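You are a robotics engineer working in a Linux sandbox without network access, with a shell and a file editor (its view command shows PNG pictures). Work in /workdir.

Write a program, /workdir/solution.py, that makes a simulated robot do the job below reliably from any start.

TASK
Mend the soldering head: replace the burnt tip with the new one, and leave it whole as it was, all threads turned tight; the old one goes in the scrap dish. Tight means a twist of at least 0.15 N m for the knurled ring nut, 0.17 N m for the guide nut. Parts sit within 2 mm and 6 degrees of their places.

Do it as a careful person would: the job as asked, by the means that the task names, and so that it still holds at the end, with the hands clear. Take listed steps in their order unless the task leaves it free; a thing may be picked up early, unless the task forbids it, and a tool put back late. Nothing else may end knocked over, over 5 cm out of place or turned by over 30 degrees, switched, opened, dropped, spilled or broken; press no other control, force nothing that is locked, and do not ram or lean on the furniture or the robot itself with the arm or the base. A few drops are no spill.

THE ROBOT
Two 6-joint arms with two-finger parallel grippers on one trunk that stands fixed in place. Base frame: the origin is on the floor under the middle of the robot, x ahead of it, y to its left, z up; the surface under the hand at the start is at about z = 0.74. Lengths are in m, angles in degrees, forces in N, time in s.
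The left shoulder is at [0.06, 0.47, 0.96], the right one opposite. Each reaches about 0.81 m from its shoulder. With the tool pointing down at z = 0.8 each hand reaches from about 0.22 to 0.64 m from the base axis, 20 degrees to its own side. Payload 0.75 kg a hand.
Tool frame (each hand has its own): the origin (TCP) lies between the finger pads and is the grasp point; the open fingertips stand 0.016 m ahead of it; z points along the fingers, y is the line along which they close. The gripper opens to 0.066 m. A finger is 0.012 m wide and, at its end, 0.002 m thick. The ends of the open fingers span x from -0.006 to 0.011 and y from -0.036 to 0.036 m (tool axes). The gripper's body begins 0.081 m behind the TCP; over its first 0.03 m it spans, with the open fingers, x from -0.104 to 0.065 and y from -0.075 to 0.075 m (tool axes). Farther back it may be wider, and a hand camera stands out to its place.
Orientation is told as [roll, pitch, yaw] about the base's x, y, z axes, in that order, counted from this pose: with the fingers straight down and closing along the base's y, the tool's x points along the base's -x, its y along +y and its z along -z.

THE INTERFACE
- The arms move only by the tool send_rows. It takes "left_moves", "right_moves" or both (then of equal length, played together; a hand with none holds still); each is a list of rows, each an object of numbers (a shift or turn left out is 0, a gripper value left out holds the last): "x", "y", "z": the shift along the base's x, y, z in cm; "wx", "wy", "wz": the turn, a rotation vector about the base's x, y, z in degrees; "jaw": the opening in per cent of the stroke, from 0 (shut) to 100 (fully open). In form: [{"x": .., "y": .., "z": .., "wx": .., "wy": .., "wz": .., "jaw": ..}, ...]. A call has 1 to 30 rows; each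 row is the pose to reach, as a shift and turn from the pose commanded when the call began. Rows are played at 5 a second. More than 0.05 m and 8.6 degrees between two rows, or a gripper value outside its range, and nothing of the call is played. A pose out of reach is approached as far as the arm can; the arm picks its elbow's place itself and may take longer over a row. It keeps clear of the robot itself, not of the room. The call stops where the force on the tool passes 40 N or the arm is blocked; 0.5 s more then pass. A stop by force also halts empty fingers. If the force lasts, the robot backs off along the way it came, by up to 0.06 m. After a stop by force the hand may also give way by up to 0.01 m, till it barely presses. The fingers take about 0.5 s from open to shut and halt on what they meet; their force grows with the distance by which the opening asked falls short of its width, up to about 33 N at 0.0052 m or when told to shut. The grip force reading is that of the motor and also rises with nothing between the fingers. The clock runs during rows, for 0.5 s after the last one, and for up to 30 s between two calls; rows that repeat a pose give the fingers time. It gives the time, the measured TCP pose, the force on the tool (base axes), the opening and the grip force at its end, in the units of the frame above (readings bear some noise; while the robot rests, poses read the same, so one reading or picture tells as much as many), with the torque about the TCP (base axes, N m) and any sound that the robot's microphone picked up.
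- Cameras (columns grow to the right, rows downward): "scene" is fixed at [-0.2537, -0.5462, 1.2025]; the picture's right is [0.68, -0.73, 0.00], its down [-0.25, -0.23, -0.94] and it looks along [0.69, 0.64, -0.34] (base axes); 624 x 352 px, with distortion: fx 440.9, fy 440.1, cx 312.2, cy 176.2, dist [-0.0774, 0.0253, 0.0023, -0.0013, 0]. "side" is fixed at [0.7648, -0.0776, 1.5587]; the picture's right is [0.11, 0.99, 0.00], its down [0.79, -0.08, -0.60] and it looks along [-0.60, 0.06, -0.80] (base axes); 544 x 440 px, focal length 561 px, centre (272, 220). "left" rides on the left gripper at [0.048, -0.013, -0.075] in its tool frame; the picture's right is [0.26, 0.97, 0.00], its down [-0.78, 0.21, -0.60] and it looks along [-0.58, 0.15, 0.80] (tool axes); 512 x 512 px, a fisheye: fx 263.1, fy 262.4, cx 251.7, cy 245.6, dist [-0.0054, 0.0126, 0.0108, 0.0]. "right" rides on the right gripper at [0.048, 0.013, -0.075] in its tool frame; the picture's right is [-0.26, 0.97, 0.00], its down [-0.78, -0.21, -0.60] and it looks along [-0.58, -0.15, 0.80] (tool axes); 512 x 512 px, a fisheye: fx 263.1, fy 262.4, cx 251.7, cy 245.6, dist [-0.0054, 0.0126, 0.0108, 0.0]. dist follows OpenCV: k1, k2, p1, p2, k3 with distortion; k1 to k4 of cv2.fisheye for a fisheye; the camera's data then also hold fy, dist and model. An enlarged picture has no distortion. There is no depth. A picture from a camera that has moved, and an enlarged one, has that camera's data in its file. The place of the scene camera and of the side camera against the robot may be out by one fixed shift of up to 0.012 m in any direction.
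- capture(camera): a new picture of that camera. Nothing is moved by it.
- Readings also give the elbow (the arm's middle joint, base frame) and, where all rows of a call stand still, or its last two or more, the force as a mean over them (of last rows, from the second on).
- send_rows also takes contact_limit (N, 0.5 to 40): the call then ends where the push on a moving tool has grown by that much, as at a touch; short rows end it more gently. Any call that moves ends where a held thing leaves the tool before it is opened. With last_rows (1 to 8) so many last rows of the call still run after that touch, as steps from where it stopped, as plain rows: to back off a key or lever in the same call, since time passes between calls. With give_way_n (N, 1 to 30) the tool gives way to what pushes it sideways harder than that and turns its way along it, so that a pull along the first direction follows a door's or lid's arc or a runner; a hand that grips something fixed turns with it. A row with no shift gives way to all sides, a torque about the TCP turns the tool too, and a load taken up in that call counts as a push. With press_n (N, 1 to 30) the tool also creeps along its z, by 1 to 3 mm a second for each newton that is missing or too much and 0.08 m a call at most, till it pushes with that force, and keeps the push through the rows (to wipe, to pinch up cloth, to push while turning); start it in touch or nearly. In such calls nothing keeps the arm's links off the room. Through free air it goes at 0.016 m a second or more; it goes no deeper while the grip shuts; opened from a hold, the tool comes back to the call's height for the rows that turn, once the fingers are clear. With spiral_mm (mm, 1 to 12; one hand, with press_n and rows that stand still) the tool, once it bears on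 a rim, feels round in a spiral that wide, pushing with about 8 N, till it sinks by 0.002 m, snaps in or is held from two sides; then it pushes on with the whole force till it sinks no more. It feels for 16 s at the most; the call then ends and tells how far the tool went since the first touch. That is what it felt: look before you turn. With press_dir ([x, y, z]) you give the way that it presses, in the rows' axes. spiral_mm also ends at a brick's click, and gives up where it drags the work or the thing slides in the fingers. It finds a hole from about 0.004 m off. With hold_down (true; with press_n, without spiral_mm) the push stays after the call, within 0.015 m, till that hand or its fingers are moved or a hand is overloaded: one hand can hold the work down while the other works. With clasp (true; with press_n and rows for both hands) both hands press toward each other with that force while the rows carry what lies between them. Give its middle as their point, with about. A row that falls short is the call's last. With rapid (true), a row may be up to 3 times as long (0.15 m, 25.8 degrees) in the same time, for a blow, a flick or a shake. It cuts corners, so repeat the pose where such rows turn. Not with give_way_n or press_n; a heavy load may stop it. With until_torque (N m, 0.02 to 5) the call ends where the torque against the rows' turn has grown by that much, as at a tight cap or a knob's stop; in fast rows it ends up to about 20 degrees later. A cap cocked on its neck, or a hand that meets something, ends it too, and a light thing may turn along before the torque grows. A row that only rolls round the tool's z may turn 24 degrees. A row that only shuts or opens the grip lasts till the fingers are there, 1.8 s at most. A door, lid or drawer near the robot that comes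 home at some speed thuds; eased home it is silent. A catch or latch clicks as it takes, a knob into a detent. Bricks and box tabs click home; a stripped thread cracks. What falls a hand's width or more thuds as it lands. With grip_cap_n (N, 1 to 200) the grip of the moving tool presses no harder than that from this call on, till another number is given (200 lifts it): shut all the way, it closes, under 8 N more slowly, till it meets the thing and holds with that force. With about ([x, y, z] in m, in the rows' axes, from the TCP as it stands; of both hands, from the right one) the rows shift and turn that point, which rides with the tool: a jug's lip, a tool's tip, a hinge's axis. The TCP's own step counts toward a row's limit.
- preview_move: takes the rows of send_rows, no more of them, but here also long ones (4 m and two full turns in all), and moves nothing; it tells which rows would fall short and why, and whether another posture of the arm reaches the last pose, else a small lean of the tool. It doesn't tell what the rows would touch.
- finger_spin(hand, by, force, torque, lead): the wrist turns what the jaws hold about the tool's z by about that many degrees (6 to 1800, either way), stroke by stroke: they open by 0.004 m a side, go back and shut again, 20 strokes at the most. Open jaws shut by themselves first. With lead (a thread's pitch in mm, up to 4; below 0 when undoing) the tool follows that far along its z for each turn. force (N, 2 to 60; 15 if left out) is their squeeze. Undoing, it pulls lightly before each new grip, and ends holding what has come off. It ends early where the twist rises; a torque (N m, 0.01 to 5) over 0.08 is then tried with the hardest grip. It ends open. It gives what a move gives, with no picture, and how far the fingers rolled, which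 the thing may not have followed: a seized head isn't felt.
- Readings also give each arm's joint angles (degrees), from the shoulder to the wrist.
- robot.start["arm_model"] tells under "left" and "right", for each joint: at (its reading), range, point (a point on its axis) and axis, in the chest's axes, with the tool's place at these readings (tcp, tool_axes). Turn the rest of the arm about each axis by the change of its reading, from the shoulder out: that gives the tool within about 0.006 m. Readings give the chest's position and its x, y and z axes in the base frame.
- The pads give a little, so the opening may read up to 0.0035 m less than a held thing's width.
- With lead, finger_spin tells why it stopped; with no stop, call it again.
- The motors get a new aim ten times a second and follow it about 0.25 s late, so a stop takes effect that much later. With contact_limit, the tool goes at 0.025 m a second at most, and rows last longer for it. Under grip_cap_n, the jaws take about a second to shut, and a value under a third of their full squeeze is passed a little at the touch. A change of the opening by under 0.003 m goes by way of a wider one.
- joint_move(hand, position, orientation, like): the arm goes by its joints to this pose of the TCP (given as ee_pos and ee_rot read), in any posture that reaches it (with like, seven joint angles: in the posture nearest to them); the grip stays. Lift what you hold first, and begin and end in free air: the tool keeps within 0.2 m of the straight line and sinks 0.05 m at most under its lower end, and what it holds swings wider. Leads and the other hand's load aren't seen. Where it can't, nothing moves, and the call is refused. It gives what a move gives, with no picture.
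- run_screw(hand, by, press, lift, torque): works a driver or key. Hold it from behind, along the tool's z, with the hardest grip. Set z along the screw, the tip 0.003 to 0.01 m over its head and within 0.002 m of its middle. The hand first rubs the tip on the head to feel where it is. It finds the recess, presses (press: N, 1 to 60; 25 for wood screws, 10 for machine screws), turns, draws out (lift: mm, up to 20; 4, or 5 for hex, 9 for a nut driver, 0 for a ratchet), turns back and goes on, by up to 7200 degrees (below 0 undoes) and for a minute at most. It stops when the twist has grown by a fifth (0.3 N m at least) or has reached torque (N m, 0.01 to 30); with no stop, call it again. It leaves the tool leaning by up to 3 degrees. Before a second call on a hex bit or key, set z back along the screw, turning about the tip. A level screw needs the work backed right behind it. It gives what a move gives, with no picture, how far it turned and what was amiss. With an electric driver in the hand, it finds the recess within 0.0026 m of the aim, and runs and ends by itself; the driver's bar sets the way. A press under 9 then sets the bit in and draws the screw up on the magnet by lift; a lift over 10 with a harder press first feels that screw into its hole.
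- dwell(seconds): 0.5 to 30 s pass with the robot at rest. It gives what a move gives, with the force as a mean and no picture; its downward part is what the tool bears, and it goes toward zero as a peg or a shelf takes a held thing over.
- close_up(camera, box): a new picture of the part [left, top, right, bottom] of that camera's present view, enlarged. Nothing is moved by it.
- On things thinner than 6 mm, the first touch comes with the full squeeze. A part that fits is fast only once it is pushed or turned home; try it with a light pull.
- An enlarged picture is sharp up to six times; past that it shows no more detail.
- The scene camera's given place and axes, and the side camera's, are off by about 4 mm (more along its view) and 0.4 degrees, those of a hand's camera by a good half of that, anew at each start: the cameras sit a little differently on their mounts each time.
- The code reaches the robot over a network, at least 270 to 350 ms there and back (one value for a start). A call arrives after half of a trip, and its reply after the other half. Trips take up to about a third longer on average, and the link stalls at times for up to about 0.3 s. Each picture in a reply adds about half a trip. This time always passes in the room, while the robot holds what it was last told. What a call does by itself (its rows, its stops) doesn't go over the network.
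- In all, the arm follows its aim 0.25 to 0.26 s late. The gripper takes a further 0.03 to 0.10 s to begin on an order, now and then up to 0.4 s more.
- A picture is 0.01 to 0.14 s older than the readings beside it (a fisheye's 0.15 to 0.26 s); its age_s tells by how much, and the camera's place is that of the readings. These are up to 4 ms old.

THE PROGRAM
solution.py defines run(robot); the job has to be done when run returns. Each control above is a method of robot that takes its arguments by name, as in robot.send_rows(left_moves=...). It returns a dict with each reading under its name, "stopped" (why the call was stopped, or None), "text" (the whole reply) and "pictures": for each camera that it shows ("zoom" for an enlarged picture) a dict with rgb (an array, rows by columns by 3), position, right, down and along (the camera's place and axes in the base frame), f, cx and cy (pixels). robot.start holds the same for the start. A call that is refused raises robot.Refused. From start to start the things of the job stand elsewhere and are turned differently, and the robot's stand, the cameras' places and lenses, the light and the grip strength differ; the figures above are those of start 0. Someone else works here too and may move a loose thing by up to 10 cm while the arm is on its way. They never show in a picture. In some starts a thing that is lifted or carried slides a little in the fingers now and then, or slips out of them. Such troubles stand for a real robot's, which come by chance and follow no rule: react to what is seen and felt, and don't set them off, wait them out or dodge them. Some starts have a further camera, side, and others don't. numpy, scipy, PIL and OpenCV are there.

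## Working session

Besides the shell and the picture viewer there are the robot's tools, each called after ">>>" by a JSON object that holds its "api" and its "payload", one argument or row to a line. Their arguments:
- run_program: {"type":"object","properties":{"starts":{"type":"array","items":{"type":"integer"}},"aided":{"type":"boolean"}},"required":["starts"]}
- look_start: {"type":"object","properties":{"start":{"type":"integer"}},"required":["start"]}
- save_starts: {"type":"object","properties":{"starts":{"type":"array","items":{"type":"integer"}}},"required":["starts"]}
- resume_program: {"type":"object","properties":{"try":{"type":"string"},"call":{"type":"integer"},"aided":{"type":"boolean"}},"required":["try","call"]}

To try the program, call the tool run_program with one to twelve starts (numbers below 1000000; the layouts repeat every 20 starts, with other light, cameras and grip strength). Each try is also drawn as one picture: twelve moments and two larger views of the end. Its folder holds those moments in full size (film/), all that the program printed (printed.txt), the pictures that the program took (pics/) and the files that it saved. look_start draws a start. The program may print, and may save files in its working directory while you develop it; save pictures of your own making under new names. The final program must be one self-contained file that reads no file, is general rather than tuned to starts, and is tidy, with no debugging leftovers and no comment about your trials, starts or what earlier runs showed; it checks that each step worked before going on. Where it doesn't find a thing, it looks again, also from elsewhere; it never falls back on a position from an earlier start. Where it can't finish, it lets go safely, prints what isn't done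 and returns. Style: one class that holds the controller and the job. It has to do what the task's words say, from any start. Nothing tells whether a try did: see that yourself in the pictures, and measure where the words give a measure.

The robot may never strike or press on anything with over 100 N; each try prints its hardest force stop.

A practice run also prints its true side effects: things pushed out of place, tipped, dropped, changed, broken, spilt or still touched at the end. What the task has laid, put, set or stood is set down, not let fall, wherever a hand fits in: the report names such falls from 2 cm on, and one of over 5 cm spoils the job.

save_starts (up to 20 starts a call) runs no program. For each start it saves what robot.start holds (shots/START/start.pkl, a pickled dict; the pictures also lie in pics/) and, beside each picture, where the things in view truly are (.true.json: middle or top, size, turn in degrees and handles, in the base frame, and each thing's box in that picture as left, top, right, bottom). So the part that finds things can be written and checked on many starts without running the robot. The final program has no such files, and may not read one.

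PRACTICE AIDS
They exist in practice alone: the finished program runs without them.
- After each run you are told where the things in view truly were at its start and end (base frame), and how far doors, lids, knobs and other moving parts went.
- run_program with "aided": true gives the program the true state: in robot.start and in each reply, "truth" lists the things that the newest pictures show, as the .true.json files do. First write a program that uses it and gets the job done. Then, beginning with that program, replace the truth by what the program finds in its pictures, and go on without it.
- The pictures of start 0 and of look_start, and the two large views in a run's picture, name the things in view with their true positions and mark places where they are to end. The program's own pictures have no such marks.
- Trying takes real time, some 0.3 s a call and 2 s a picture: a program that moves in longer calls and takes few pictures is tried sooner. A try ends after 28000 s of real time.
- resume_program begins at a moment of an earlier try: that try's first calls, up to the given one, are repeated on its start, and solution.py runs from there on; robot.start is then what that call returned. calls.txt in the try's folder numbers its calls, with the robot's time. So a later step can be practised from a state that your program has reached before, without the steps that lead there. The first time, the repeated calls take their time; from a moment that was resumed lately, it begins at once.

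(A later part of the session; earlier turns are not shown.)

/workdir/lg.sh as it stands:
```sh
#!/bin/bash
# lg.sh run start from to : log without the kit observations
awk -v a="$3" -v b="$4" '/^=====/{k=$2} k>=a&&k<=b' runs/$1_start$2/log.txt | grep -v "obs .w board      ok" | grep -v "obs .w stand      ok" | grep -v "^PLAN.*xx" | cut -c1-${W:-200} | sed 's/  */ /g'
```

>>> {"api": "run_program", "payload": {
  "starts": [102,116,112,115,109,111,103,100,107,113,118,105],
  "aided": true
}}

```text
start 102: the program ran to its end; ended at 931 s after 438 calls; force stops 0; side effects: none; picture: runs/036_start102/film.png
truly, at the start (base frame, m): new tip middle [0.4, -0.09, 0.778], turned -90.0 degrees; tip sleeve middle [0.35, 0.09, 0.852], turned -90.0 degrees; wire guide middle [0.35, 0.048, 0.878], turned -90.0 degrees; knurled ring nut middle [0.35, 0.09, 0.833], turned -90.0 degrees; guide nut middle [0.35, 0.02, 0.865], turned -90.0 degrees; burnt tip middle [0.35, 0.09, 0.862], turned -90.0 degrees; scrap dish top [0.33, -0.123, 0.752], turned 87.0 degrees; scrap dish middle [0.33, -0.123, 0.758], turned 87.0 degrees; service stand middle [0.35, 0.09, 0.809], turned -90.0 degrees; brown kit board middle [0.35, 0.07, 0.751], turned -90.0 degrees; soldering head leaflet middle [0.613, -0.011, 0.873], turned -93.0 degrees
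truly, at the end (base frame, m): new tip middle [0.35, 0.089, 0.862], turned -75.0 degrees; tip sleeve middle [0.35, 0.089, 0.852], turned -83.0 degrees; wire guide middle [0.35, 0.046, 0.878], turned -90.0 degrees; knurled ring nut middle [0.35, 0.089, 0.833], turned 100.0 degrees; guide nut middle [0.35, 0.019, 0.865], turned 28.0 degrees; burnt tip middle [0.328, -0.121, 0.757], turned -139.0 degrees; scrap dish top [0.33, -0.123, 0.752], turned 87.0 degrees; scrap dish middle [0.33, -0.123, 0.758], turned 87.0 degrees; service stand middle [0.35, 0.089, 0.809], turned -90.0 degrees
look the head over: the new tip is not seen in its place
look the head over: the new tip is not seen in its place
look the head over: the new tip is not seen in its place
look the head over: the new tip is not seen in its place
look the head over: the new tip is not seen in its place
look the head over: the new tip is not seen in its place
Not done: look the head over

start 116: the program ran to its end; ended at 987 s after 483 calls; force stops 0; side effects: none; picture: runs/036_start116/film.png
truly, at the start (base frame, m): new tip middle [0.4, -0.09, 0.778], turned -90.0 degrees; tip sleeve middle [0.35, 0.09, 0.852], turned -90.0 degrees; wire guide middle [0.35, 0.048, 0.878], turned -90.0 degrees; knurled ring nut middle [0.35, 0.09, 0.833], turned -90.0 degrees; guide nut middle [0.35, 0.02, 0.865], turned -90.0 degrees; burnt tip middle [0.35, 0.09, 0.862], turned -90.0 degrees; scrap dish top [0.305, -0.095, 0.752], turned -90.0 degrees; scrap dish middle [0.305, -0.095, 0.758], turned -90.0 degrees; service stand middle [0.35, 0.09, 0.809], turned -90.0 degrees; brown kit board middle [0.35, 0.07, 0.751], turned -90.0 degrees; soldering head leaflet middle [0.604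, -0.021, 0.873], turned -98.0 degrees
truly, at the end (base frame, m): new tip middle [0.345, 0.087, 0.862], turned -71.0 degrees; tip sleeve middle [0.345, 0.087, 0.852], turned -105.0 degrees; wire guide middle [0.347, 0.044, 0.878], turned -87.0 degrees; knurled ring nut middle [0.345, 0.087, 0.833], turned 111.0 degrees; guide nut middle [0.348, 0.017, 0.865], turned 81.0 degrees; burnt tip middle [0.301, -0.088, 0.757], turned -154.0 degrees; scrap dish top [0.305, -0.095, 0.752], turned -90.0 degrees; service stand middle [0.345, 0.087, 0.809], turned -87.0 degrees; scrap dish middle [0.305, -0.095, 0.758], turned -90.0 degrees
take off the sleeve and the ring nut: the burnt tip came along in the sleeve
look the head over: the new tip is not seen in its place
look the head over: the new tip is not seen in its place
look the head over: the new tip is not seen in its place
look the head over: the new tip is not seen in its place
look the head over: the new tip is not seen in its place
look the head over: the new tip is not seen in its place
Not done: look the head over

start 112: the program ran to its end; ended at 954 s after 484 calls; force stops 0; side effects: none; picture: runs/036_start112/film.png
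truly, at the start (base frame, m): new tip middle [0.45, -0.09, 0.778], turned -90.0 degrees; tip sleeve middle [0.4, 0.09, 0.852], turned -90.0 degrees; wire guide middle [0.4, 0.048, 0.878], turned -90.0 degrees; knurled ring nut middle [0.4, 0.09, 0.833], turned -90.0 degrees; guide nut middle [0.4, 0.02, 0.865], turned -90.0 degrees; burnt tip middle [0.4, 0.09, 0.862], turned -90.0 degrees; scrap dish top [0.355, -0.095, 0.752], turned -90.0 degrees; scrap dish middle [0.355, -0.095, 0.758], turned -90.0 degrees; service stand middle [0.4, 0.09, 0.809], turned -90.0 degrees; brown kit board middle [0.4, 0.07, 0.751], turned -90.0 degrees
truly, at the end (base frame, m): new tip middle [0.397, 0.088, 0.862], turned -75.0 degrees; tip sleeve middle [0.397, 0.088, 0.852], turned -85.0 degrees; wire guide middle [0.397, 0.046, 0.878], turned -90.0 degrees; knurled ring nut middle [0.397, 0.088, 0.833], turned 65.0 degrees; guide nut middle [0.397, 0.018, 0.865], turned -24.0 degrees; burnt tip middle [0.35, -0.093, 0.757], turned 50.0 degrees; scrap dish top [0.355, -0.095, 0.752], turned -90.0 degrees; service stand middle [0.397, 0.088, 0.809], turned -90.0 degrees; scrap dish middle [0.355, -0.095, 0.758], turned -90.0 degrees
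look the head over: the new tip is not seen in its place
look the head over: the new tip is not seen in its place
look the head over: the new tip is not seen in its place
look the head over: the new tip is not seen in its place
look the head over: the new tip is not seen in its place
look the head over: the new tip is not seen in its place
Not done: look the head over

start 115: the program ran to its end; ended at 494 s after 249 calls; force stops 0; side effects: none; picture: runs/036_start115/film.png
truly, at the start (base frame, m): new tip middle [0.45, 0.01, 0.778], turned -90.0 degrees; tip sleeve middle [0.4, 0.19, 0.852], turned -90.0 degrees; wire guide middle [0.4, 0.148, 0.878], turned -90.0 degrees; knurled ring nut middle [0.4, 0.19, 0.833], turned -90.0 degrees; guide nut middle [0.4, 0.12, 0.865], turned -90.0 degrees; burnt tip middle [0.4, 0.19, 0.862], turned -90.0 degrees; scrap dish top [0.367, 0.006, 0.752], turned 28.0 degrees; scrap dish middle [0.367, 0.006, 0.758], turned 28.0 degrees; service stand middle [0.4, 0.19, 0.809], turned -90.0 degrees; brown kit board middle [0.4, 0.17, 0.751], turned -90.0 degrees; soldering head leaflet middle [0.689, 0.165, 0.873], turned -94.0 degrees
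truly, at the end (base frame, m): new tip middle [0.45, 0.01, 0.778], turned -90.0 degrees; tip sleeve middle [0.342, 0.383, 0.769], turned -57.0 degrees; wire guide middle [0.401, 0.367, 0.781], turned -90.0 degrees; knurled ring nut middle [0.343, 0.383, 0.759], turned 159.0 degrees; guide nut middle [0.342, 0.334, 0.758], turned 86.0 degrees; burnt tip middle [0.461, 0.403, 0.778], turned -103.0 degrees; scrap dish top [0.367, 0.006, 0.752], turned 28.0 degrees; service stand middle [0.398, 0.187, 0.809], turned -88.0 degrees; brown kit board middle [0.4, 0.17, 0.751], turned -90.0 degrees; soldering head leaflet middle [0.689, 0.165, 0.873], turned -94.0 degrees
scrap the burnt tip: the burnt tip is not seen in the fingers
scrap the burnt tip: the burnt tip is not seen in the fingers
scrap the burnt tip: the burnt tip is not seen in the fingers
scrap the burnt tip: the burnt tip is not seen in the fingers
scrap the burnt tip: the burnt tip is not seen in the fingers
scrap the burnt tip: the burnt tip is not seen in the fingers
set down the burnt tip: the burnt tip is not seen in the fingers
set down the burnt tip: the burnt tip is not seen in the fingers
set down the burnt tip: the burnt tip is not seen in the fingers
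set down the burnt tip: the burnt tip is not seen in the fingers
set down the burnt tip: the burnt tip is not seen in the fingers
set down the burnt tip: the burnt tip is not seen in the fingers
Not done: scrap the burnt tip; fit the new tip; fit the sleeve and the ring nut; tighten the ring nut; fit the wire guide; fit the guide nut; tighten the guide nut; look the head over

start 109: the program ran to its end; ended at 970 s after 476 calls; force stops 0; side effects: none; picture: runs/036_start109/film.png
truly, at the start (base frame, m): new tip middle [0.45, -0.09, 0.778], turned -90.0 degrees; tip sleeve middle [0.4, 0.09, 0.852], turned -90.0 degrees; wire guide middle [0.4, 0.048, 0.878], turned -90.0 degrees; knurled ring nut middle [0.4, 0.09, 0.833], turned -90.0 degrees; guide nut middle [0.4, 0.02, 0.865], turned -90.0 degrees; burnt tip middle [0.4, 0.09, 0.862], turned -90.0 degrees; scrap dish top [0.365, -0.137, 0.752], turned 38.0 degrees; scrap dish middle [0.365, -0.137, 0.758], turned 38.0 degrees; service stand middle [0.4, 0.09, 0.809], turned -90.0 degrees; brown kit board middle [0.4, 0.07, 0.751], turned -90.0 degrees; soldering head leaflet middle [0.625, 0.127, 0.873], turned -91.0 degrees
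truly, at the end (base frame, m): new tip middle [0.397, 0.088, 0.862], turned -76.0 degrees; tip sleeve middle [0.397, 0.088, 0.852], turned -85.0 degrees; wire guide middle [0.396, 0.046, 0.878], turned -91.0 degrees; knurled ring nut middle [0.397, 0.088, 0.833], turned 107.0 degrees; guide nut middle [0.396, 0.018, 0.865], turned 2.0 degrees; burnt tip middle [0.37, -0.135, 0.757], turned -57.0 degrees; scrap dish top [0.365, -0.137, 0.752], turned 38.0 degrees; scrap dish middle [0.365, -0.137, 0.758], turned 38.0 degrees; soldering head leaflet middle [0.625, 0.127, 0.873], turned -91.0 degrees; service stand middle [0.397, 0.088, 0.809], turned -91.0 degrees; brown kit board middle [0.4, 0.07, 0.751], turned -90.0 degrees
scrap the burnt tip: the burnt tip is not seen where it was set down
look the head over: the new tip is not seen in its place
look the head over: the new tip is not seen in its place
look the head over: the new tip is not seen in its place
look the head over: the new tip is not seen in its place
look the head over: the new tip is not seen in its place
look the head over: the new tip is not seen in its place
Not done: look the head over

start 111: the program ran to its end; ended at 843 s after 295 calls; force stops 0; side effects: none; picture: runs/036_start111/film.png
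truly, at the start (base frame, m): new tip middle [0.5, -0.09, 0.778], turned -90.0 degrees; tip sleeve middle [0.45, 0.09, 0.852], turned -90.0 degrees; wire guide middle [0.45, 0.048, 0.878], turned -90.0 degrees; knurled ring nut middle [0.45, 0.09, 0.833], turned -90.0 degrees; guide nut middle [0.45, 0.02, 0.865], turned -90.0 degrees; burnt tip middle [0.45, 0.09, 0.862], turned -90.0 degrees; scrap dish top [0.405, -0.095, 0.752], turned -90.0 degrees; service stand middle [0.45, 0.09, 0.809], turned -90.0 degrees; brown kit board middle [0.45, 0.07, 0.751], turned -90.0 degrees; scrap dish middle [0.405, -0.095, 0.758], turned -90.0 degrees; soldering head leaflet middle [0.704, 0.074, 0.873], turned -83.0 degrees
truly, at the end (base frame, m): new tip middle [0.5, -0.09, 0.778], turned -90.0 degrees; tip sleeve middle [0.442, 0.083, 0.852], turned -91.0 degrees; wire guide middle [0.442, 0.041, 0.878], turned -91.0 degrees; knurled ring nut middle [0.442, 0.083, 0.833], turned -90.0 degrees; guide nut middle [0.44, 0.016, 0.873], turned 40.0 degrees; burnt tip middle [0.442, 0.083, 0.862], turned -91.0 degrees; scrap dish top [0.405, -0.095, 0.752], turned -90.0 degrees; scrap dish middle [0.405, -0.095, 0.758], turned -90.0 degrees; service stand middle [0.442, 0.083, 0.809], turned -90.0 degrees
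take off the guide nut: the guide nut is not where it was
take off the guide nut: the guide nut was not found
take off the guide nut: the guide nut was not found
Not done: take off the guide nut; take off the wire guide; unscrew the ring nut; take off the sleeve and the ring nut; scrap the burnt tip; fit the new tip; fit the sleeve and the ring nut; tighten the ring nut; fit the wire guide; fit the guide nut; tighten the guide nut; look the head over

start 103: the program ran to its end; ended at 1005 s after 505 calls; force stops 0; side effects: none; picture: runs/036_start103/film.png
truly, at the start (base frame, m): new tip middle [0.4, 0.06, 0.778], turned -90.0 degrees; tip sleeve middle [0.35, 0.24, 0.852], turned -90.0 degrees; wire guide middle [0.35, 0.198, 0.878], turned -90.0 degrees; knurled ring nut middle [0.35, 0.24, 0.833], turned -90.0 degrees; guide nut middle [0.35, 0.17, 0.865], turned -90.0 degrees; burnt tip middle [0.35, 0.24, 0.862], turned -90.0 degrees; scrap dish top [0.409, -0.041, 0.752], turned 127.0 degrees; scrap dish middle [0.409, -0.041, 0.758], turned 127.0 degrees; service stand middle [0.35, 0.24, 0.809], turned -90.0 degrees; brown kit board middle [0.35, 0.22, 0.751], turned -90.0 degrees; soldering head leaflet middle [0.636, 0.157, 0.873], turned -99.0 degrees
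truly, at the end (base frame, m): new tip middle [0.345, 0.236, 0.862], turned -89.0 degrees; tip sleeve middle [0.345, 0.236, 0.852], turned -114.0 degrees; wire guide middle [0.346, 0.193, 0.878], turned -89.0 degrees; knurled ring nut middle [0.346, 0.236, 0.833], turned 43.0 degrees; guide nut middle [0.346, 0.166, 0.865], turned 40.0 degrees; burnt tip middle [0.389, -0.05, 0.756], turned 30.0 degrees; scrap dish top [0.409, -0.042, 0.752], turned 127.0 degrees; service stand middle [0.346, 0.236, 0.809], turned -89.0 degrees; brown kit board middle [0.35, 0.22, 0.751], turned -90.0 degrees; soldering head leaflet middle [0.636, 0.157, 0.873], turned -99.0 degrees
take off the sleeve and the ring nut: the sleeve left the fingers
take off the sleeve and the ring nut: the burnt tip came along in the sleeve
look the head over: the new tip is not seen in its place
look the head over: the new tip is not seen in its place
look the head over: the new tip is not seen in its place
look the head over: the new tip is not seen in its place
look the head over: the new tip is not seen in its place
look the head over: the new tip is not seen in its place
Not done: look the head over

start 100: the program ran to its end; ended at 946 s after 448 calls; force stops 0; side effects: none; picture: runs/036_start100/film.png
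truly, at the start (base frame, m): new tip middle [0.4, -0.14, 0.778], turned -90.0 degrees; tip sleeve middle [0.35, 0.04, 0.852], turned -90.0 degrees; wire guide middle [0.35, -0.002, 0.878], turned -90.0 degrees; knurled ring nut middle [0.35, 0.04, 0.833], turned -90.0 degrees; guide nut middle [0.35, -0.03, 0.865], turned -90.0 degrees; burnt tip middle [0.35, 0.04, 0.862], turned -90.0 degrees; scrap dish top [0.375, -0.234, 0.752], turned 52.0 degrees; service stand middle [0.35, 0.04, 0.809], turned -90.0 degrees; brown kit board middle [0.35, 0.02, 0.751], turned -90.0 degrees; soldering head leaflet middle [0.589, 0.003, 0.873], turned -92.0 degrees; scrap dish middle [0.375, -0.234, 0.758], turned 52.0 degrees
truly, at the end (base frame, m): new tip middle [0.349, 0.037, 0.862], turned -77.0 degrees; tip sleeve middle [0.349, 0.037, 0.852], turned -93.0 degrees; wire guide middle [0.348, -0.006, 0.878], turned -92.0 degrees; knurled ring nut middle [0.349, 0.037, 0.833], turned 98.0 degrees; guide nut middle [0.347, -0.033, 0.865], turned 9.0 degrees; burnt tip middle [0.379, -0.23, 0.757], turned -17.0 degrees; scrap dish top [0.375, -0.234, 0.752], turned 52.0 degrees; scrap dish middle [0.375, -0.234, 0.758], turned 52.0 degrees
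scrap the burnt tip: the burnt tip is not seen where it was set down
The head is whole again with its new tip.

start 107: the program ran to its end; ended at 915 s after 454 calls; force stops 0; side effects: none; picture: runs/036_start107/film.png
truly, at the start (base frame, m): new tip middle [0.45, 0.01, 0.778], turned -90.0 degrees; tip sleeve middle [0.4, 0.19, 0.852], turned -90.0 degrees; wire guide middle [0.4, 0.148, 0.878], turned -90.0 degrees; knurled ring nut middle [0.4, 0.19, 0.833], turned -90.0 degrees; guide nut middle [0.4, 0.12, 0.865], turned -90.0 degrees; burnt tip middle [0.4, 0.19, 0.862], turned -90.0 degrees; scrap dish top [0.434, -0.064, 0.752], turned 9.0 degrees; scrap dish middle [0.434, -0.064, 0.758], turned 9.0 degrees; service stand middle [0.4, 0.19, 0.809], turned -90.0 degrees; brown kit board middle [0.4, 0.17, 0.751], turned -90.0 degrees; soldering head leaflet middle [0.679, 0.164, 0.873], turned -103.0 degrees
truly, at the end (base frame, m): new tip middle [0.397, 0.189, 0.862], turned -91.0 degrees; tip sleeve middle [0.398, 0.188, 0.852], turned -87.0 degrees; wire guide middle [0.397, 0.146, 0.878], turned -91.0 degrees; knurled ring nut middle [0.397, 0.189, 0.833], turned 121.0 degrees; guide nut middle [0.396, 0.119, 0.865], turned 35.0 degrees; burnt tip middle [0.432, -0.066, 0.757], turned -127.0 degrees; scrap dish top [0.434, -0.064, 0.752], turned 9.0 degrees; service stand middle [0.397, 0.189, 0.809], turned -91.0 degrees; brown kit board middle [0.4, 0.17, 0.751], turned -90.0 degrees; soldering head leaflet middle [0.679, 0.164, 0.873], turned -103.0 degrees
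look the head over: the new tip is not seen in its place
look the head over: the new tip is not seen in its place
look the head over: the new tip is not seen in its place
look the head over: the new tip is not seen in its place
look the head over: the new tip is not seen in its place
look the head over: the new tip is not seen in its place
Not done: look the head over

start 113: the program ran to its end; ended at 916 s after 461 calls; force stops 0; side effects: none; picture: runs/036_start113/film.png
truly, at the start (base frame, m): new tip middle [0.45, -0.09, 0.778], turned -90.0 degrees; tip sleeve middle [0.4, 0.09, 0.852], turned -90.0 degrees; wire guide middle [0.4, 0.048, 0.878], turned -90.0 degrees; knurled ring nut middle [0.4, 0.09, 0.833], turned -90.0 degrees; guide nut middle [0.4, 0.02, 0.865], turned -90.0 degrees; burnt tip middle [0.4, 0.09, 0.862], turned -90.0 degrees; scrap dish top [0.365, -0.113, 0.752], turned -164.0 degrees; scrap dish middle [0.365, -0.113, 0.758], turned -164.0 degrees; service stand middle [0.4, 0.09, 0.809], turned -90.0 degrees; brown kit board middle [0.4, 0.07, 0.751], turned -90.0 degrees
truly, at the end (base frame, m): new tip middle [0.396, 0.088, 0.862], turned -75.0 degrees; tip sleeve middle [0.396, 0.088, 0.852], turned -87.0 degrees; wire guide middle [0.395, 0.046, 0.878], turned -91.0 degrees; knurled ring nut middle [0.396, 0.088, 0.833], turned 104.0 degrees; guide nut middle [0.395, 0.018, 0.865], turned -25.0 degrees; burnt tip middle [0.373, -0.112, 0.757], turned -84.0 degrees; scrap dish top [0.365, -0.113, 0.752], turned -164.0 degrees; scrap dish middle [0.365, -0.113, 0.758], turned -164.0 degrees; service stand middle [0.396, 0.088, 0.809], turned -91.0 degrees
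look the head over: the new tip is not seen in its place
look the head over: the new tip is not seen in its place
look the head over: the new tip is not seen in its place
look the head over: the new tip is not seen in its place
look the head over: the new tip is not seen in its place
look the head over: the new tip is not seen in its place
Not done: look the head over

start 118: the program ran to its end; ended at 938 s after 452 calls; force stops 0; side effects: none; picture: runs/036_start118/film.png
truly, at the start (base frame, m): new tip middle [0.4, -0.04, 0.778], turned -90.0 degrees; tip sleeve middle [0.35, 0.14, 0.852], turned -90.0 degrees; wire guide middle [0.35, 0.098, 0.878], turned -90.0 degrees; knurled ring nut middle [0.35, 0.14, 0.833], turned -90.0 degrees; guide nut middle [0.35, 0.07, 0.865], turned -90.0 degrees; burnt tip middle [0.35, 0.14, 0.862], turned -90.0 degrees; scrap dish top [0.368, -0.134, 0.752], turned 68.0 degrees; service stand middle [0.35, 0.14, 0.809], turned -90.0 degrees; brown kit board middle [0.35, 0.12, 0.751], turned -90.0 degrees; scrap dish middle [0.368, -0.134, 0.758], turned 68.0 degrees; soldering head leaflet middle [0.646, 0.043, 0.873], turned -107.0 degrees
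truly, at the end (base frame, m): new tip middle [0.348, 0.138, 0.862], turned -75.0 degrees; tip sleeve middle [0.347, 0.138, 0.852], turned -104.0 degrees; wire guide middle [0.347, 0.096, 0.878], turned -90.0 degrees; knurled ring nut middle [0.348, 0.139, 0.833], turned 89.0 degrees; guide nut middle [0.347, 0.069, 0.865], turned 35.0 degrees; burnt tip middle [0.367, -0.128, 0.757], turned -163.0 degrees; scrap dish top [0.368, -0.134, 0.752], turned 68.0 degrees; service stand middle [0.348, 0.139, 0.809], turned -90.0 degrees; scrap dish middle [0.368, -0.134, 0.758], turned 68.0 degrees; brown kit board middle [0.35, 0.12, 0.751], turned -90.0 degrees
look the head over: the new tip is not seen in its place
look the head over: the new tip is not seen in its place
look the head over: the new tip is not seen in its place
look the head over: the new tip is not seen in its place
look the head over: the new tip is not seen in its place
look the head over: the new tip is not seen in its place
Not done: look the head over

start 105: the program ran to its end; ended at 976 s after 457 calls; force stops 0; side effects: none; picture: runs/036_start105/film.png
truly, at the start (base frame, m): new tip middle [0.45, -0.09, 0.778], turned -90.0 degrees; tip sleeve middle [0.4, 0.09, 0.852], turned -90.0 degrees; wire guide middle [0.4, 0.048, 0.878], turned -90.0 degrees; knurled ring nut middle [0.4, 0.09, 0.833], turned -90.0 degrees; guide nut middle [0.4, 0.02, 0.865], turned -90.0 degrees; burnt tip middle [0.4, 0.09, 0.862], turned -90.0 degrees; scrap dish top [0.371, -0.079, 0.752], turned 75.0 degrees; scrap dish middle [0.371, -0.079, 0.758], turned 75.0 degrees; service stand middle [0.4, 0.09, 0.809], turned -90.0 degrees; brown kit board middle [0.4, 0.07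, 0.751], turned -90.0 degrees; soldering head leaflet middle [0.667, 0.134, 0.873], turned -92.0 degrees
truly, at the end (base frame, m): new tip middle [0.391, 0.086, 0.862], turned -72.0 degrees; tip sleeve middle [0.391, 0.086, 0.852], turned -79.0 degrees; wire guide middle [0.393, 0.044, 0.878], turned -86.0 degrees; knurled ring nut middle [0.391, 0.086, 0.833], turned 104.0 degrees; guide nut middle [0.395, 0.017, 0.865], turned 20.0 degrees; burnt tip middle [0.378, -0.083, 0.757], turned -142.0 degrees; scrap dish top [0.371, -0.079, 0.752], turned 75.0 degrees; soldering head leaflet middle [0.667, 0.134, 0.873], turned -92.0 degrees; service stand middle [0.391, 0.086, 0.809], turned -87.0 degrees; scrap dish middle [0.371, -0.079, 0.758], turned 75.0 degrees
look the head over: the new tip is not seen in its place
look the head over: the new tip is not seen in its place
look the head over: the new tip is not seen in its place
look the head over: the new tip is not seen in its place
look the head over: the new tip is not seen in its place
look the head over: the new tip is not seen in its place
Not done: look the head over
```

```bash
cd /workdir; W=210 ./lg.sh 036 115 6 6 | head -40; ls runs/036_start115/d0*.jpg | tail -50 | head -12
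```

```text
===== 6 scrap the burnt tip
TAKES burnt tip 14 0.1s
PLAN burnt tip left lean 25 tool 25 side 0
 172 glide l tcp [-54.39 193.12 941.62] z [ 0.05 -0.34] hd -15.5 gap 26.4 F [ 2.3 -0.8 1.1] M [ 0.04 0.12 -0.01] q [ 16. -6. 120. 1. 67. -0.] g 0.0
 miss [ 0.3 -0.49 -0.88]
 173 sweep l tcp [ -1.04 -9.42 940.28] z [-7.42 23.1 ] hd -72.9 gap 26.4 F [ 0.9 -1.2 0.5] M [0. 0.05 0.01] q [ 45. 36. 62. -12. 105. -30.] g 0.0
 175 glide l tcp [ -0.79 -8.92 914.72] z [-7.22 22.98] hd -72.7 gap 25.1 F [-0.7 0.6 0.1] M [-0.07 -0.01 0.01] q [ 45. 37. 66. -11. 101. -29.] g 0.1
 miss [0.6 0.1 0.27]
 177 obs lz burnt tip ok ag 0.55 n 42 sur 0.4 [ 0.05 0.06 -0.04 0.05 -0.06 -0. ] 0.0s [ -1.94 -3.06 862. ] z [0. 0.] yaw -72.6 TRUE[177] [ -2. -3. 862.] yaw -86.0 tilt 0
 177 settle 1.5 calls 0 [ 0.24 0.42 -2.77 0.23 -0.03 0.06] -> [ 0.24 0.42 -2.77 0.23 -0.03 0.06]
 178 glide l tcp [ -0.95 -8.39 873.17] z [-7.36 23.02] hd -72.6 gap 17.2 F [ 2.9 -2.6 -0.2] M [0.04 0.06 0.07] q [ 45. 40. 70. -11. 95. -27.] g 0.1
 miss [ 0.85 -0.48 0.81]
 180 settle 0.6 calls 2 [ 0.85 -0.48 0.81 0.09 -0.09 -0.12] -> [0.11 0.26 1.3 0.25 0.05 0.23]
 181 gap l tcp [ -0.04 -9.31 872.41] z [-7.01 22.84] hd -72.8 gap 7.9 F [-0.1 -0.3 1.5] M [0.1 0.2 0.04] q [ 45. 40. 70. -11. 94. -27.] g 32.7
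 182 glide l tcp [ -0.67 -8.96 879.1 ] z [-7.28 23.05] hd -72.7 gap 7.9 F [-1.1 1.9 -1.9] M [-0.11 -0.16 -0.05] q [ 45. 39. 69. -11. 96. -28.] g 33.2
 miss [ 0.68 -0.39 5.28]
 183 glide l tcp [ -0.27 -10.52 900.47] z [-7.44 23.1 ] hd -72.6 gap 7.9 F [ 2.3 -2.3 -1.3] M [-0.02 -0.11 -0.05] q [ 45. 38. 66. -11. 99. -28.] g 33.0
 miss [0.31 1.16 5.31]
PLAN put scrap dish [ 15.56 -15.56 7.28] tilt 60 tool 35
 184 glide l tcp [ -1.23 -10.41 972.95] z [-7.67 23.06] hd -72.7 gap 7.9 F [ 2.5 -2.7 0.1] M [0.13 0.07 0.02] q [ 45. 36. 57. -12. 111. -31.] g 32.8
 miss [ 1. -0.11 1.22]
 185 sweep l tcp [ -40.56 -181.08 963.77] z [31.57 -9.67] hd -17.2 gap 7.9 F [ 1.6 -3.1 -1.1] M [ 0.02 -0.05 -0.05] q [ 65. 24. 82. -32. 55. 61.] g 32.9
 187 obs lz burnt tip NO ag 0.65 n 26 sur 0.5 [ 0.23 0.1 0.14 0.19 0.22 -0.03] 0.1s [ -34.58 -182.92 953. ] z [-47.28 14.71] yaw -16.9 TRUE[187] [ -35. -182. 954.] yaw -42.0 tilt 60
 188 obs lz burnt tip NO ag 0.64 n 25 sur 0.3 [ 0.24 0.16 -0.48 0.16 0.3 -0.05] 0.1s [ -34.58 -182.92 953.1 ] z [-47.28 14.71] yaw -16.9 TRUE[188] [ -35. -182. 954.] yaw -42.0 tilt 60
 189 obs lz burnt tip NO ag 0.36 n 31 sur 3.0 [-18.03 0.58 -5.37 1.44 7.23 -0.22] 0.1s [ -34.58 -182.92 953.1 ] z [-47.28 14.7 ] yaw -16.9 TRUE[189] [ -35. -182. 954.] yaw -42.0 tilt 60
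!!!!! TROUBLE 189 Trouble('the burnt tip is not seen in the fingers') ['<lambda>:1621', 'scrap:1480', 'carry:1441', 'put:1781', 'put:1399', 'look_at:1353', 'see_load:1346']
PLAN put scrap dish [ 15.56 -15.56 7.28] tilt 60 tool 35
 190 sweep l tcp [ -41.29 -180.25 963.47] z [31.48 -9.36] hd -17.3 gap 7.9 F [ 0.3 -0.9 -1.4] M [-0.06 0.05 -0.01] q [ 65. 24. 82. -32. 55. 61.] g 33.0
 192 obs lz burnt tip NO ag 0.40 n 32 sur 3.0 [-17.78 0.5 -6.79 1.36 7.67 -0.16] 0.1s [ -35.23 -182.03 953.09] z [-47.27 14.45] yaw -17.3 TRUE[192] [ -36. -181. 954.] yaw -42.0 tilt 59
 193 obs lz burnt tip NO ag 0.16 n 138 sur 1.5 [-3.38 0.4 8.54 0.54 30.03 -0.14] 0.1s [ -35.22 -182.04 953.11] z [-47.27 14.46] yaw -17.3 TRUE[193] [ -36. -182. 954.] yaw -42.0 tilt 59
 194 obs lz burnt tip NO ag 0.40 n 31 sur 2.2 [-17.9 0.2 -4.89 1.99 7.01 -0.04] 0.1s [ -35.22 -182.05 953.22] z [-47.28 14.47] yaw -17.2 TRUE[194] [ -36. -182. 954.] yaw -42.0 tilt 59
!!!!! TROUBLE 194 Trouble('the burnt tip is not seen in the fingers') ['<lambda>:1621', 'scrap:1480', 'carry:1441', 'put:1781', 'put:1399', 'look_at:1353', 'see_load:1346']
PLAN put scrap dish [ 15.56 -15.56 7.28] tilt 60 tool 35
 195 sweep l tcp [ -40.78 -181.11 965.6 ] z [31.53 -9.68] hd -16.8 gap 7.9 F [ 0.7 -1.3 0.1] M [0.13 0.06 0.07] q [ 65. 24. 81. -32. 55. 62.] g 32.9
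 197 obs lz burnt tip NO ag 0.43 n 29 sur 2.4 [-18.77 0.72 -5.13 1.9 6.79 -0.28] 0.1s [ -34.81 -182.94 954.64] z [-47.33 14.5 ] yaw -16.4 TRUE[197] [ -35. -183. 955.] yaw -42.0 tilt 60
 198 obs lz burnt tip NO ag 0.22 n 159 sur 3.7 [ 7.47 -1.5 0.91 0.81 106.95 0.85] 0.1s [ -34.81 -182.95 954.64] z [-47.33 14.51] yaw -16.4 TRUE[198] [ -35. -183. 955.] yaw -42.0 tilt 60
 199 obs lz burnt tip NO ag 0.31 n 268 sur 5.9 [13.79 2.02 34.74 -9.92 98.8 -1.26] 0.1s [ -34.91 -182.97 954.64] z [-47.33 14.51] yaw -16.4 TRUE[199] [ -35. -183. 955.] yaw -42.0 tilt 60
!!!!! TROUBLE 199 Trouble('the burnt tip is not seen in the fingers') ['<lambda>:1621', 'scrap:1480', 'carry:1441', 'put:1781', 'put:1399', 'look_at:1353', 'see_load:1346']
PLAN put scrap dish [ 15.56 -15.56 7.28] tilt 60 tool 35
 200 sweep l tcp [ -41.26 -181.22 965.67] z [31.53 -9.71] hd -17.0 gap 7.9 F [-1.1 0.5 -1.1] M [0.02 0.06 0.04] q [ 65. 24. 81. -32. 55. 62.] g 33.0
runs/036_start115/d0176_lw.jpg
runs/036_start115/d0177_lz.jpg
runs/036_start115/d0186_lw.jpg
runs/036_start115/d0187_lz.jpg
runs/036_start115/d0188_lz.jpg
runs/036_start115/d0189_lz.jpg
runs/036_start115/d0191_lw.jpg
runs/036_start115/d0192_lz.jpg
runs/036_start115/d0193_lz.jpg
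runs/036_start115/d0194_lz.jpg
runs/036_start115/d0196_lw.jpg
runs/036_start115/d0197_lz.jpg
```

```bash
cd /workdir; W=210 ./lg.sh 036 111 1 2 | grep -v "^search" | head -90; grep SHORT runs/036*/log.txt | head
```

```text
===== 1 unscrew the guide nut
PLAN turn guide nut left lean 5.0 hd 55
 7 sweep l tcp [ -0.64 -69.39 942.98] z [ 6.45 -7.36] hd -125.4 gap 66.0 F [ 4.2 -5. 1.7] M [ 0.09 0. -0.01] q [ 49. 49. 36. -2. 86. -79.] g 0.2
 9 glide l tcp [ -0.8 -69.56 896.78] z [ 3.76 -4.36] hd -125.1 gap 32.0 F [-4.1 6.1 -0.9] M [-0.01 -0.07 -0.01] q [ 49. 54. 35. -1. 87. -79.] g 0.1
 miss [-0.26 -0.08 0.18]
 11 obs lz guide nut ok ag 0.65 n 447 sur 2.2 [ 0.12 -0.3 0.71 0.36 -0.09 0. ] 0.1s [ -0.67 -70.25 865.03] z [0. 0.] yaw -0.4 TRUE[11] [ 0. -70. 865.] yaw -90.0 tilt 0
 11 settle 1.5 calls 0 [ 0.51 0.35 -2.56 -0.07 -0.16 -0.29] -> [ 0.51 0.35 -2.56 -0.07 -0.16 -0.29]
 12 glide l tcp [ -1.38 -68.8 883.64] z [ 3.29 -3.95] hd -125.6 gap 32.0 F [-6.1 8.1 -1.4] M [-0.05 -0.12 0.02] q [ 49. 55. 36. -1. 86. -79.] g 0.1
 miss [ 0.21 -0.72 -4.67]
 16 settle 0.6 calls 4 [ 0.21 -0.72 -4.67 0.16 0.03 0.15] -> [-0.4 -0.37 -1.73 -0.14 0.14 0.15]
 21 obs lz guide nut ok ag 0.67 n 456 sur 1.8 [ 0.14 -0.12 0.6 0.46 -0.02 0.04] 0.1s [ -0.91 -70.4 866.72] z [0. 0.] yaw -0.2 TRUE[21] [ 0. -71. 866.] yaw 15.0 tilt 0
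 21 settle 0.7 calls 0 [-0.35 0.23 1.06 0.08 0.48 0.13] -> [-0.35 0.23 1.06 0.08 0.48 0.13]
 25 obs lz guide nut ok ag 0.67 n 453 sur 1.4 [-0.05 0.03 0.19 0.42 -0.07 -0.02] 0.1s [ -1.18 -70.7 868.05] z [0. 0.] yaw -0.2 TRUE[25] [ 0. -71. 867.] yaw 86.0 tilt 0
 27 settle 0.7 calls 2 [ 0.19 -0.22 2. -0.09 0.16 0.1 ] -> [-0.18 -0.3 0.18 -0.11 0.08 0.09]
 31 obs lz guide nut ok ag 0.65 n 457 sur 1.6 [-0.04 -0.03 0.29 0.47 -0.09 -0.01] 0.1s [ -2.64 -71.14 869.46] z [0. 0.] yaw -0.8 TRUE[31] [ -2. -71. 869.] yaw 158.0 tilt 0
 31 settle 0.7 calls 0 [-0.22 0.16 0.79 0.13 0.04 -0.46] -> [-0.22 0.16 0.79 0.13 0.04 -0.46]
 34 obs lw stand NO ag 0.13 n 242 sur 3.7 [ 0.3 -1.69 -0.01 -0.03 -0.01 -2.33] 0.1s
 35 obs lz guide nut ok ag 0.64 n 454 sur 1.4 [ 0.09 -0.17 -0.4 0.34 -0.08 0.03] 0.1s [ -6.67 -75.8 870.37] z [0. 0.] yaw 0.1 TRUE[35] [ -6. -76. 870.] yaw 152.0 tilt 0
 38 settle 0.7 calls 3 [-1.75 -3.03 1.88 0.01 -0.22 0.46] -> [-0.61 0.17 -0.06 0.14 0. -0.02]
 42 obs lz guide nut ok ag 0.65 n 455 sur 1.7 [ 0.01 -0.06 0.52 0.46 -0.15 -0. ] 0.1s [ -7.1 -75.98 871.5 ] z [0. 0.] yaw 0.0 TRUE[42] [ -6. -76. 871.] yaw -153.0 tilt 0
 45 settle 0.7 calls 3 [-0.22 0.13 -2.57 0.23 0.25 -0.47] -> [-0.38 0.35 1.6 -0.15 0.14 -0.07]
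 48 obs lz guide nut NO ag 0.06 n 461 sur 3.8 [ 0.91 0.2 1.19 -0.03 0.12 0.27] 0.1s [ -9.05 -76.26 871.08] z [0. 0.] yaw -0.8 TRUE[48] [-10. -74. 873.] yaw 39.0 tilt 31
 51 settle 0.7 calls 3 [-1.78 -1.63 2.1 -0.4 0.26 -1.15] -> [-0.12 -0.26 1.93 -0.15 -0.04 0.01]
MARK 2 52 t 153.1 wall 06:08:35
===== 2 take off the guide nut
TAKES guide nut 17 0.2s
PLAN guide nut left lean 10 tool 10 side 0
 53 glide l tcp [-11.61 -74.37 933.87] z [ 4.86 -5.87] hd -126.1 gap 32.2 F [-0.3 0.9 -2.7] M [-0.17 -0.1 0.01] q [ 50. 51. 34. -1. 89. -79.] g 0.1
 miss [ 1.95 -0.47 8.62]
 54 sweep l tcp [ -9.89 -74.65 937.79] z [ 4.57 -8.45] hd -60.7 gap 32.2 F [ 1.1 -1.7 -1.4] M [-0.08 -0.1 -0.01] q [ 50. 49. 38. 1. 86. -14.] g 0.0
 56 glide l tcp [ -8.37 -74.06 902.07] z [ 5.09 -8.56] hd -60.7 gap 32.2 F [ 3.8 -4.7 -0.4] M [-0.03 -0.1 0.02] q [ 50. 48. 45. 0. 78. -14.] g 0.0
 miss [-1.3 -0.88 0.81]
 58 obs lz guide nut NO ag 0.38 n 444 sur 4.2 [-1.37 -0.01 -0.4 0.09 -0.37 -0.07] 0.1s [ -8.83 -76.2 871. ] z [0. 0.] yaw -60.6 TRUE[58] [-10. -74. 873.] yaw 40.0 tilt 28
!!!!! TROUBLE 58 Trouble('the guide nut is not where it was') ['<lambda>:1617', 'shelve:1454', 'carry:1432', 'take:1779', 'take:1310', 'reach_round:1295']
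FIND 58 guide nut
 59 glide l tcp [ -9.46 -74.17 943.09] z [ 4.87 -8.59] hd -60.5 gap 32.2 F [-5.2 6.5 -2.8] M [-0.07 -0.13 -0.02] q [ 50. 49. 37. 1. 86. -14.] g 0.1
 miss [ 0.84 -0.15 -1.02]
 60 sweep l tcp [-10.36 -75.05 944.88] z [ 5.85 -7.02] hd -49.7 gap 32.2 F [-0.1 -0.2 0. ] M [ 0. 0.01 -0.02] q [50. 50. 35. -1. 88. -2.] g 0.0
 61 gap l tcp [ -9.38 -75.72 948.59] z [ 6.24 -7.21] hd -49.7 gap 66.0 F [ 3. -4.6 3.7] M [0.08 0.16 0.04] q [50. 50. 34. -2. 88. -2.] g 0.1
 63 obs lz guide nut NO ag 0.48 n 376 sur 4.9 [-1.04 2.61 -1.42 -6.61 -6.99 -0.03] 0.1s [ -8.72 -76.23 871. ] z [0. 0.] yaw -0.6 TRUE[63] [-10. -74. 873.] yaw 40.0 tilt 28
 69 obs lz guide nut NO ag 0.46 n 101 sur 1.2 [ 0.47 1.03 0.15 -1.7 -1.45 0. ] 0.1s [-55.61 18.35 774.13] z [-57.07 5.16] yaw 173.4 TRUE[69] [-10. -74. 873.] yaw 40.0 tilt 28
 70 obs lz guide nut NO ag 0.45 n 91 sur 1.0 [0.84 0.32 0.42 1.59 0.71 0.03] 0.1s [-55.44 12.88 774.08] z [-57.29 1.21] yaw 179.0 TRUE[70] [-10. -74. 873.] yaw 40.0 tilt 28
 71 obs lz guide nut NO ag 0.47 n 77 sur 0.8 [ 0.53 0. 0.33 -0.08 -2.17 0.03] 0.1s [-55.52 17.32 774.07] z [-57.3 0.01] yaw 179.5 TRUE[71] [-10. -74. 873.] yaw 40.0 tilt 28
 77 sweep r tcp [ -38.57 -216.88 940.9 ] z [-0.08 -0.14] hd 44.3 gap 66.0 F [-3. -1.1 -2.9] M [ 0.09 -0.16 -0.01] q [44. 28. 72. 2. 81. -1.] g 0.1
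 78 gap r tcp [ -38.47 -216.88 941.09] z [-0.16 -0.07] hd 44.3 gap 66.0 F [-1.7 -1.7 -2.1] M [ 0.05 -0.15 0. ] q [44. 28. 72. 2. 81. -1.] g 0.1
 80 obs rz guide nut NO ag 0.18 n 159 sur 2.0 [-0.89 -0.23 -2.38 -0.49 -2.19 0.02] 0.1s [ -8.64 -76.29 871. ] z [0. 0.] yaw -0.5 TRUE[80] [-10. -74. 873.] yaw 40.0 tilt 28
 83 obs rz guide nut NO ag 0.44 n 111 sur 2.7 [-0.29 0.09 -1.43 -0.09 -7.77 -0.01] 0.1s [ -70.19 -281.91 752.28] z [ 0.08 -57.3 ] yaw -87.0 TRUE[83] [-10. -74. 873.] yaw 40.0 tilt 28
 84 obs rz guide nut NO ag 0.23 n 106 sur 2.9 [-0.17 -0.6 0.51 -3.63 6.72 0.02] 0.1s [ -43.21 -286.31 752.31] z [ 8.26 56.7 ] yaw -100.6 TRUE[84] [-10. -74. 873.] yaw 40.0 tilt 28
 85 obs rz guide nut NO ag 0.44 n 105 sur 2.7 [-0.17 -0.02 -1.39 0.78 -7.66 0. ] 0.1s [ -83.1 -281.89 752.3 ] z [ 0.94 -57.29] yaw -91.2 TRUE[85] [-10. -74. 873.] yaw 40.0 tilt 28
 92 obs rz guide nut NO ag 0.47 n 35 sur 0.2 [ 0.17 0.25 0.09 -0.11 0.14 0.01] 0.1s [-224.89 -145.97 752.52] z [-32.8 -46.98] yaw -125.6 TRUE[92] [-10. -74. 873.] yaw 40.0 tilt 28
 93 obs rz guide nut NO ag 0.49 n 40 sur 0.5 [ 0.13 0.11 0.04 1.01 0.09 -0. ] 0.1s [-225.27 -135.76 752.46] z [-30.95 -48.22] yaw 60.2 TRUE[93] [-10. -74. 873.] yaw 40.0 tilt 28
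 96 sweep l tcp [-40.92 64.47 943. ] z [ 0.29 -0.19] hd -42.1 gap 66.0 F [ 0.2 -0.2 -0.8] M [0.05 0.11 0.03] q [42. 25. 78. -1. 78. -3.] g 0.1
 97 gap l tcp [-40.72 64.38 943.1 ] z [ 0.29 -0.19] hd -42.1 gap 66.0 F [-0.3 0.1 -1.2] M [0.02 0.08 0.02] q [42. 25. 78. -1. 79. -3.] g 0.1
 99 obs lz guide nut NO ag 0.47 n 61 sur 1.1 [-0.31 0.08 -1.03 -1.19 -2. -0.01] 0.1s [ -8.68 -76.46 871. ] z [0. 0.] yaw -0.6 TRUE[99] [-10. -74. 873.] yaw 40.0 tilt 28
 101 obs lz guide nut NO ag 0.37 n 105 sur 0.5 [-0.39 -0.01 -0.22 -0.19 1.3 0.07] 0.1s [-77.85 115. 760.6 ] z [ -0.27 -57.3 ] yaw 89.2 TRUE[101] [-10. -74. 873.] yaw 40.0 tilt 28
 102 obs lz guide nut NO ag 0.34 n 104 sur 0.4 [-0.35 -0.02 0.17 -0.15 -0.92 -0.06] 0.1s [-77.88 110.05 760.6 ] z [ 0.1 57.3] yaw 86.7 TRUE[102] [-10. -74. 873.] yaw 40.0 tilt 28
 103 obs lz guide nut NO ag 0.35 n 103 sur 1.6 [ 0.04 0.21 -0.36 3.18 0.74 -0.04] 0.1s [-78.12 114.79 760.47] z [ 4.91 -57.09] yaw 97.2 TRUE[103] [-10. -74. 873.] yaw 40.0 tilt 28
 106 obs lz guide nut NO ag 0.56 n 20 sur 0.5 [-0.05 -0.05 0.39 -0.54 -1.16 -0.01] 0.1s [-198.75 75.51 752.61] z [ -0.33 -57.3 ] yaw -90.1 TRUE[106] [-10. -74. 873.] yaw 40.0 tilt 28
 110 obs lz guide nut NO ag 0.51 n 38 sur 0.2 [-0.02 0.06 0.08 -0.37 -0.04 0. ] 0.1s [-224.35 -29.74 752.58] z [-34.83 45.5 ] yaw -53.5 TRUE[110] [-10. -74. 873.] yaw 40.0 tilt 28
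 114 sweep l tcp [-122.38 -77.28 938.79] z [-0.06 0.14] hd -59.2 gap 66.0 F [ 0.9 -0.6 -0.8] M [-0.02 0.06 0.02] q [60. 39. 55. -1. 88. -2.] g 0.1
 115 gap l tcp [-122.18 -77.38 938.99] z [0.08 0.1 ] hd -59.2 gap 66.0 F [ 0.8 -0.6 -1.1] M [0.04 0.06 0.02] q [60. 39. 55. -2. 88. -2.] g 0.0
 117 obs lz guide nut NO ag 0.00 n 0 sur 0.0 [ 0. -0. 0. 0. 0. 0.] 0.0s [ -8.8 -76.44 871. ] z [0. 0.] yaw -0.5 TRUE[117] [-10. -74. 873.] yaw 40.0 tilt 28
 121 obs lz guide nut NO ag 0.37 n 110 sur 0.6 [ 0.47 0.83 -0.09 -0.09 0.64 0.01] 0.1s [-200.89 -13.89 752.36] z [40.7 40.33] yaw -135.0 TRUE[121] [-10. -74. 873.] yaw 40.0 tilt 28
 122 obs lz guide nut NO ag 0.37 n 98 sur 2.5 [ 0.8 0.37 -1.18 0.62 7.17 -0.03] 0.1s [-194.15 -54.17 752.41] z [57.3 0.36] yaw -180.0 TRUE[122] [-10. -74. 873.] yaw 40.0 tilt 28
 128 obs lz guide nut NO ag 0.42 n 99 sur 0.8 [-0.07 0.42 0.05 1.59 0.38 0. ] 0.1s [-199.85 -3.47 752.21] z [39.3 41.69] yaw -129.6 TRUE[128] [-10. -74. 873.] yaw 40.0 tilt 28
 130 obs lz guide nut NO ag 0.32 n 110 sur 2.6 [ 1.08 -3.63 -1.92 2.17 2.43 0.69] 0.1s [-58.98 16.17 770.93] z [37.88 11.86] yaw 17.5 TRUE[130] [-10. -74. 873.] yaw 40.0 tilt 28
 131 obs lz guide nut NO ag 0.35 n 129 sur 3.0 [-0.16 -3.47 -2.03 4.26 2.96 1.64] 0.1s [-58.91 -12.25 770.96] z [37.98 11.64] yaw 17.3 TRUE[131] [-10. -74. 873.] yaw 40.0 tilt 28
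 132 obs lz guide nut NO ag 0.24 n 127 sur 2.9 [ 1.16 -3.25 3.17 2.16 0.89 -0.36] 0.1s [-61.42 -4.26 773.9 ] z [-54.59 -17.4 ] yaw -162.0 TRUE[132] [-10. -74. 873.] yaw 40.0 tilt 28
 134 sweep r tcp [ 57.52 -147.63 940.7 ] z [9.3 8.53] hd 42.2 gap 66.0 F [-6.7 -6. -1.7] M [ 0.12 -0.15 -0.06] q [42. 49. 36. 2. 83. -1.] g 0.0
 135 gap r tcp [ 58.02 -148.03 941. ] z [9.32 8.52] hd 42.1 gap 66.0 F [-5.2 -4.7 -3. ] M [ 0.08 -0.15 -0.02] q [42. 50. 35. 2. 83. -1.] g 0.0
 137 obs rz guide nut NO ag 0.26 n 193 sur 4.0 [-1.69 -1.56 -0.94 -1.41 -8.2 0.01] 0.1s [ -8.72 -76.22 871. ] z [0. 0.] yaw -0.5 TRUE[137] [-10. -74. 873.] yaw 40.0 tilt 28
 140 obs rz guide nut NO ag 0.28 n 95 sur 3.1 [ 0.33 0.61 0.98 5.86 2. -0.06] 0.1s [ 57.07 -209.29 760.38] z [-7.36 56.82] yaw -80.7 TRUE[140] [-10. -74. 873.] yaw 40.0 tilt 28
 141 obs rz guide nut NO ag 0.33 n 118 sur 2.8 [-0.19 -0.4 0.29 -5.21 3.49 0.01] 0.1s [ 55.48 -209.39 760.52] z [ 8.24 56.7 ] yaw -99.6 TRUE[141] [-10. -74. 873.] yaw 40.0 tilt 28
 143 obs rz guide nut NO ag 0.35 n 77 sur 1.2 [-0.41 -0.46 -0.37 -2.2 -0.56 -0.14] 0.1s [ -26.4 -147.03 764.73] z [ 6.76 56.9 ] yaw 82.5 TRUE[143] [-10. -74. 873.] yaw 40.0 tilt 28
 148 sweep l tcp [ 58.29 -6.35 942.88] z [ 6.82 -5.73] hd -40.8 gap 66.0 F [-2.6 2.8 -0.3] M [-0.03 -0.02 0. ] q [41. 50. 34. -2. 88. -2.] g 0.1
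 149 gap l tcp [ 58.29 -6.35 942.98] z [ 6.82 -5.73] hd -40.8 gap 66.0 F [-1.9 2.1 -0.1] M [-0.08 0.01 -0.02] q [41. 50. 34. -2. 88. -2.] g 0.1
 151 obs lz guide nut NO ag 0.31 n 202 sur 5.5 [-2.18 2.97 1.65 -8.64 -4.67 -0.04] 0.1s [ -8.71 -76.29 871. ] z [0. 0.] yaw -0.4 TRUE[151] [-10. -74. 873.] yaw 40.0 tilt 28
 159 sweep r tcp [ -13.12 -338.3 940.83] z [-0.1 0.05] hd 29.7 gap 66.0 F [-1.1 -0.2 -1.4] M [ 0.06 -0.05 0.02] q [30. 19. 87. 2. 76. -1.] g 0.1
 160 gap r tcp [ -13.02 -338.3 941.03] z [-0.1 0.05] hd 29.7 gap 66.0 F [ 0.4 0.3 -1.9] M [ 0.02 -0.1 -0.03] q [30. 19. 87. 2. 76. -1.] g 0.1
 162 obs rz guide nut NO ag 0.00 n 0 sur 0.0 [-0. -0. -0. 0. 0. 0.] 0.0s [ -8.71 -76.29 871. ] z [0. 0.] yaw -0.4 TRUE[162] [-10. -74. 873.] yaw 40.0 tilt 28
 168 obs rz guide nut NO ag 0.36 n 80 sur 1.4 [ 0.13 -0.02 -0.69 -1.45 3.89 -0.51] 0.1s [ -30.15 -160.94 762.03] z [ 5.09 39.62] yaw 82.3 TRUE[168] [-10. -74. 873.] yaw 40.0 tilt 28
 171 obs rz guide nut NO ag 0.56 n 31 sur 1.0 [-0.14 0.26 0.32 1.31 2.3 0.34] 0.1s [ 120.62 -412.19 753.71] z [-46.33 -33.71] yaw 39.5 TRUE[171] [-10. -74. 873.] yaw 40.0 tilt 28
 173 obs rz guide nut NO ag 0.21 n 122 sur 0.5 [-0.77 0.53 0.29 0.35 0.3 0.08] 0.1s [ -67.35 -238.68 757.99] z [39.18 6.78] yaw 9.6 TRUE[173] [-10. -74. 873.] yaw 40.0 tilt 28
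 174 obs rz guide nut NO ag 0.19 n 98 sur 3.3 [-0.21 2.46 5.51 -0.92 1.63 -0.35] 0.1s [ -69.86 -244.56 757.61] z [23.94 31.77] yaw 53.3 TRUE[174] [-10. -74. 873.] yaw 40.0 tilt 28
 175 obs rz guide nut NO ag 0.16 n 108 sur 0.8 [ 0.45 -0.82 -1.16 0.46 -0.17 0.17] 0.1s [ -70.16 -245.67 757.54] z [28.51 27.7 ] yaw 44.4 TRUE[175] [-10. -74. 873.] yaw 40.0 tilt 28
!!!!! TROUBLE 176 Trouble('the guide nut was not found')
FIND 176 guide nut
 178 sweep l tcp [-10.64 -74.26 939.68] z [ 6.28 -7.38] hd -49.6 gap 66.0 F [-5.2 5.9 -2.6] M [-0.1 -0.12 -0.01] q [50. 49. 37. -1. 86. -2.] g 0.0
 179 gap l tcp [-10.64 -74.36 940.09] z [ 6.34 -7.46] hd -49.6 gap 66.0 F [-4.5 6. -2.3] M [-0.11 -0.11 0. ] q [50. 49. 37. -1. 86. -2.] g 0.1
 181 obs lz guide nut NO ag 0.45 n 407 sur 4.5 [-1.04 2.76 -1.69 -4.96 -4.15 -0.02] 0.1s [ -8.66 -76.29 871. ] z [0. 0.] yaw -0.4 TRUE[181] [-10. -74. 873.] yaw 40.0 tilt 28
```

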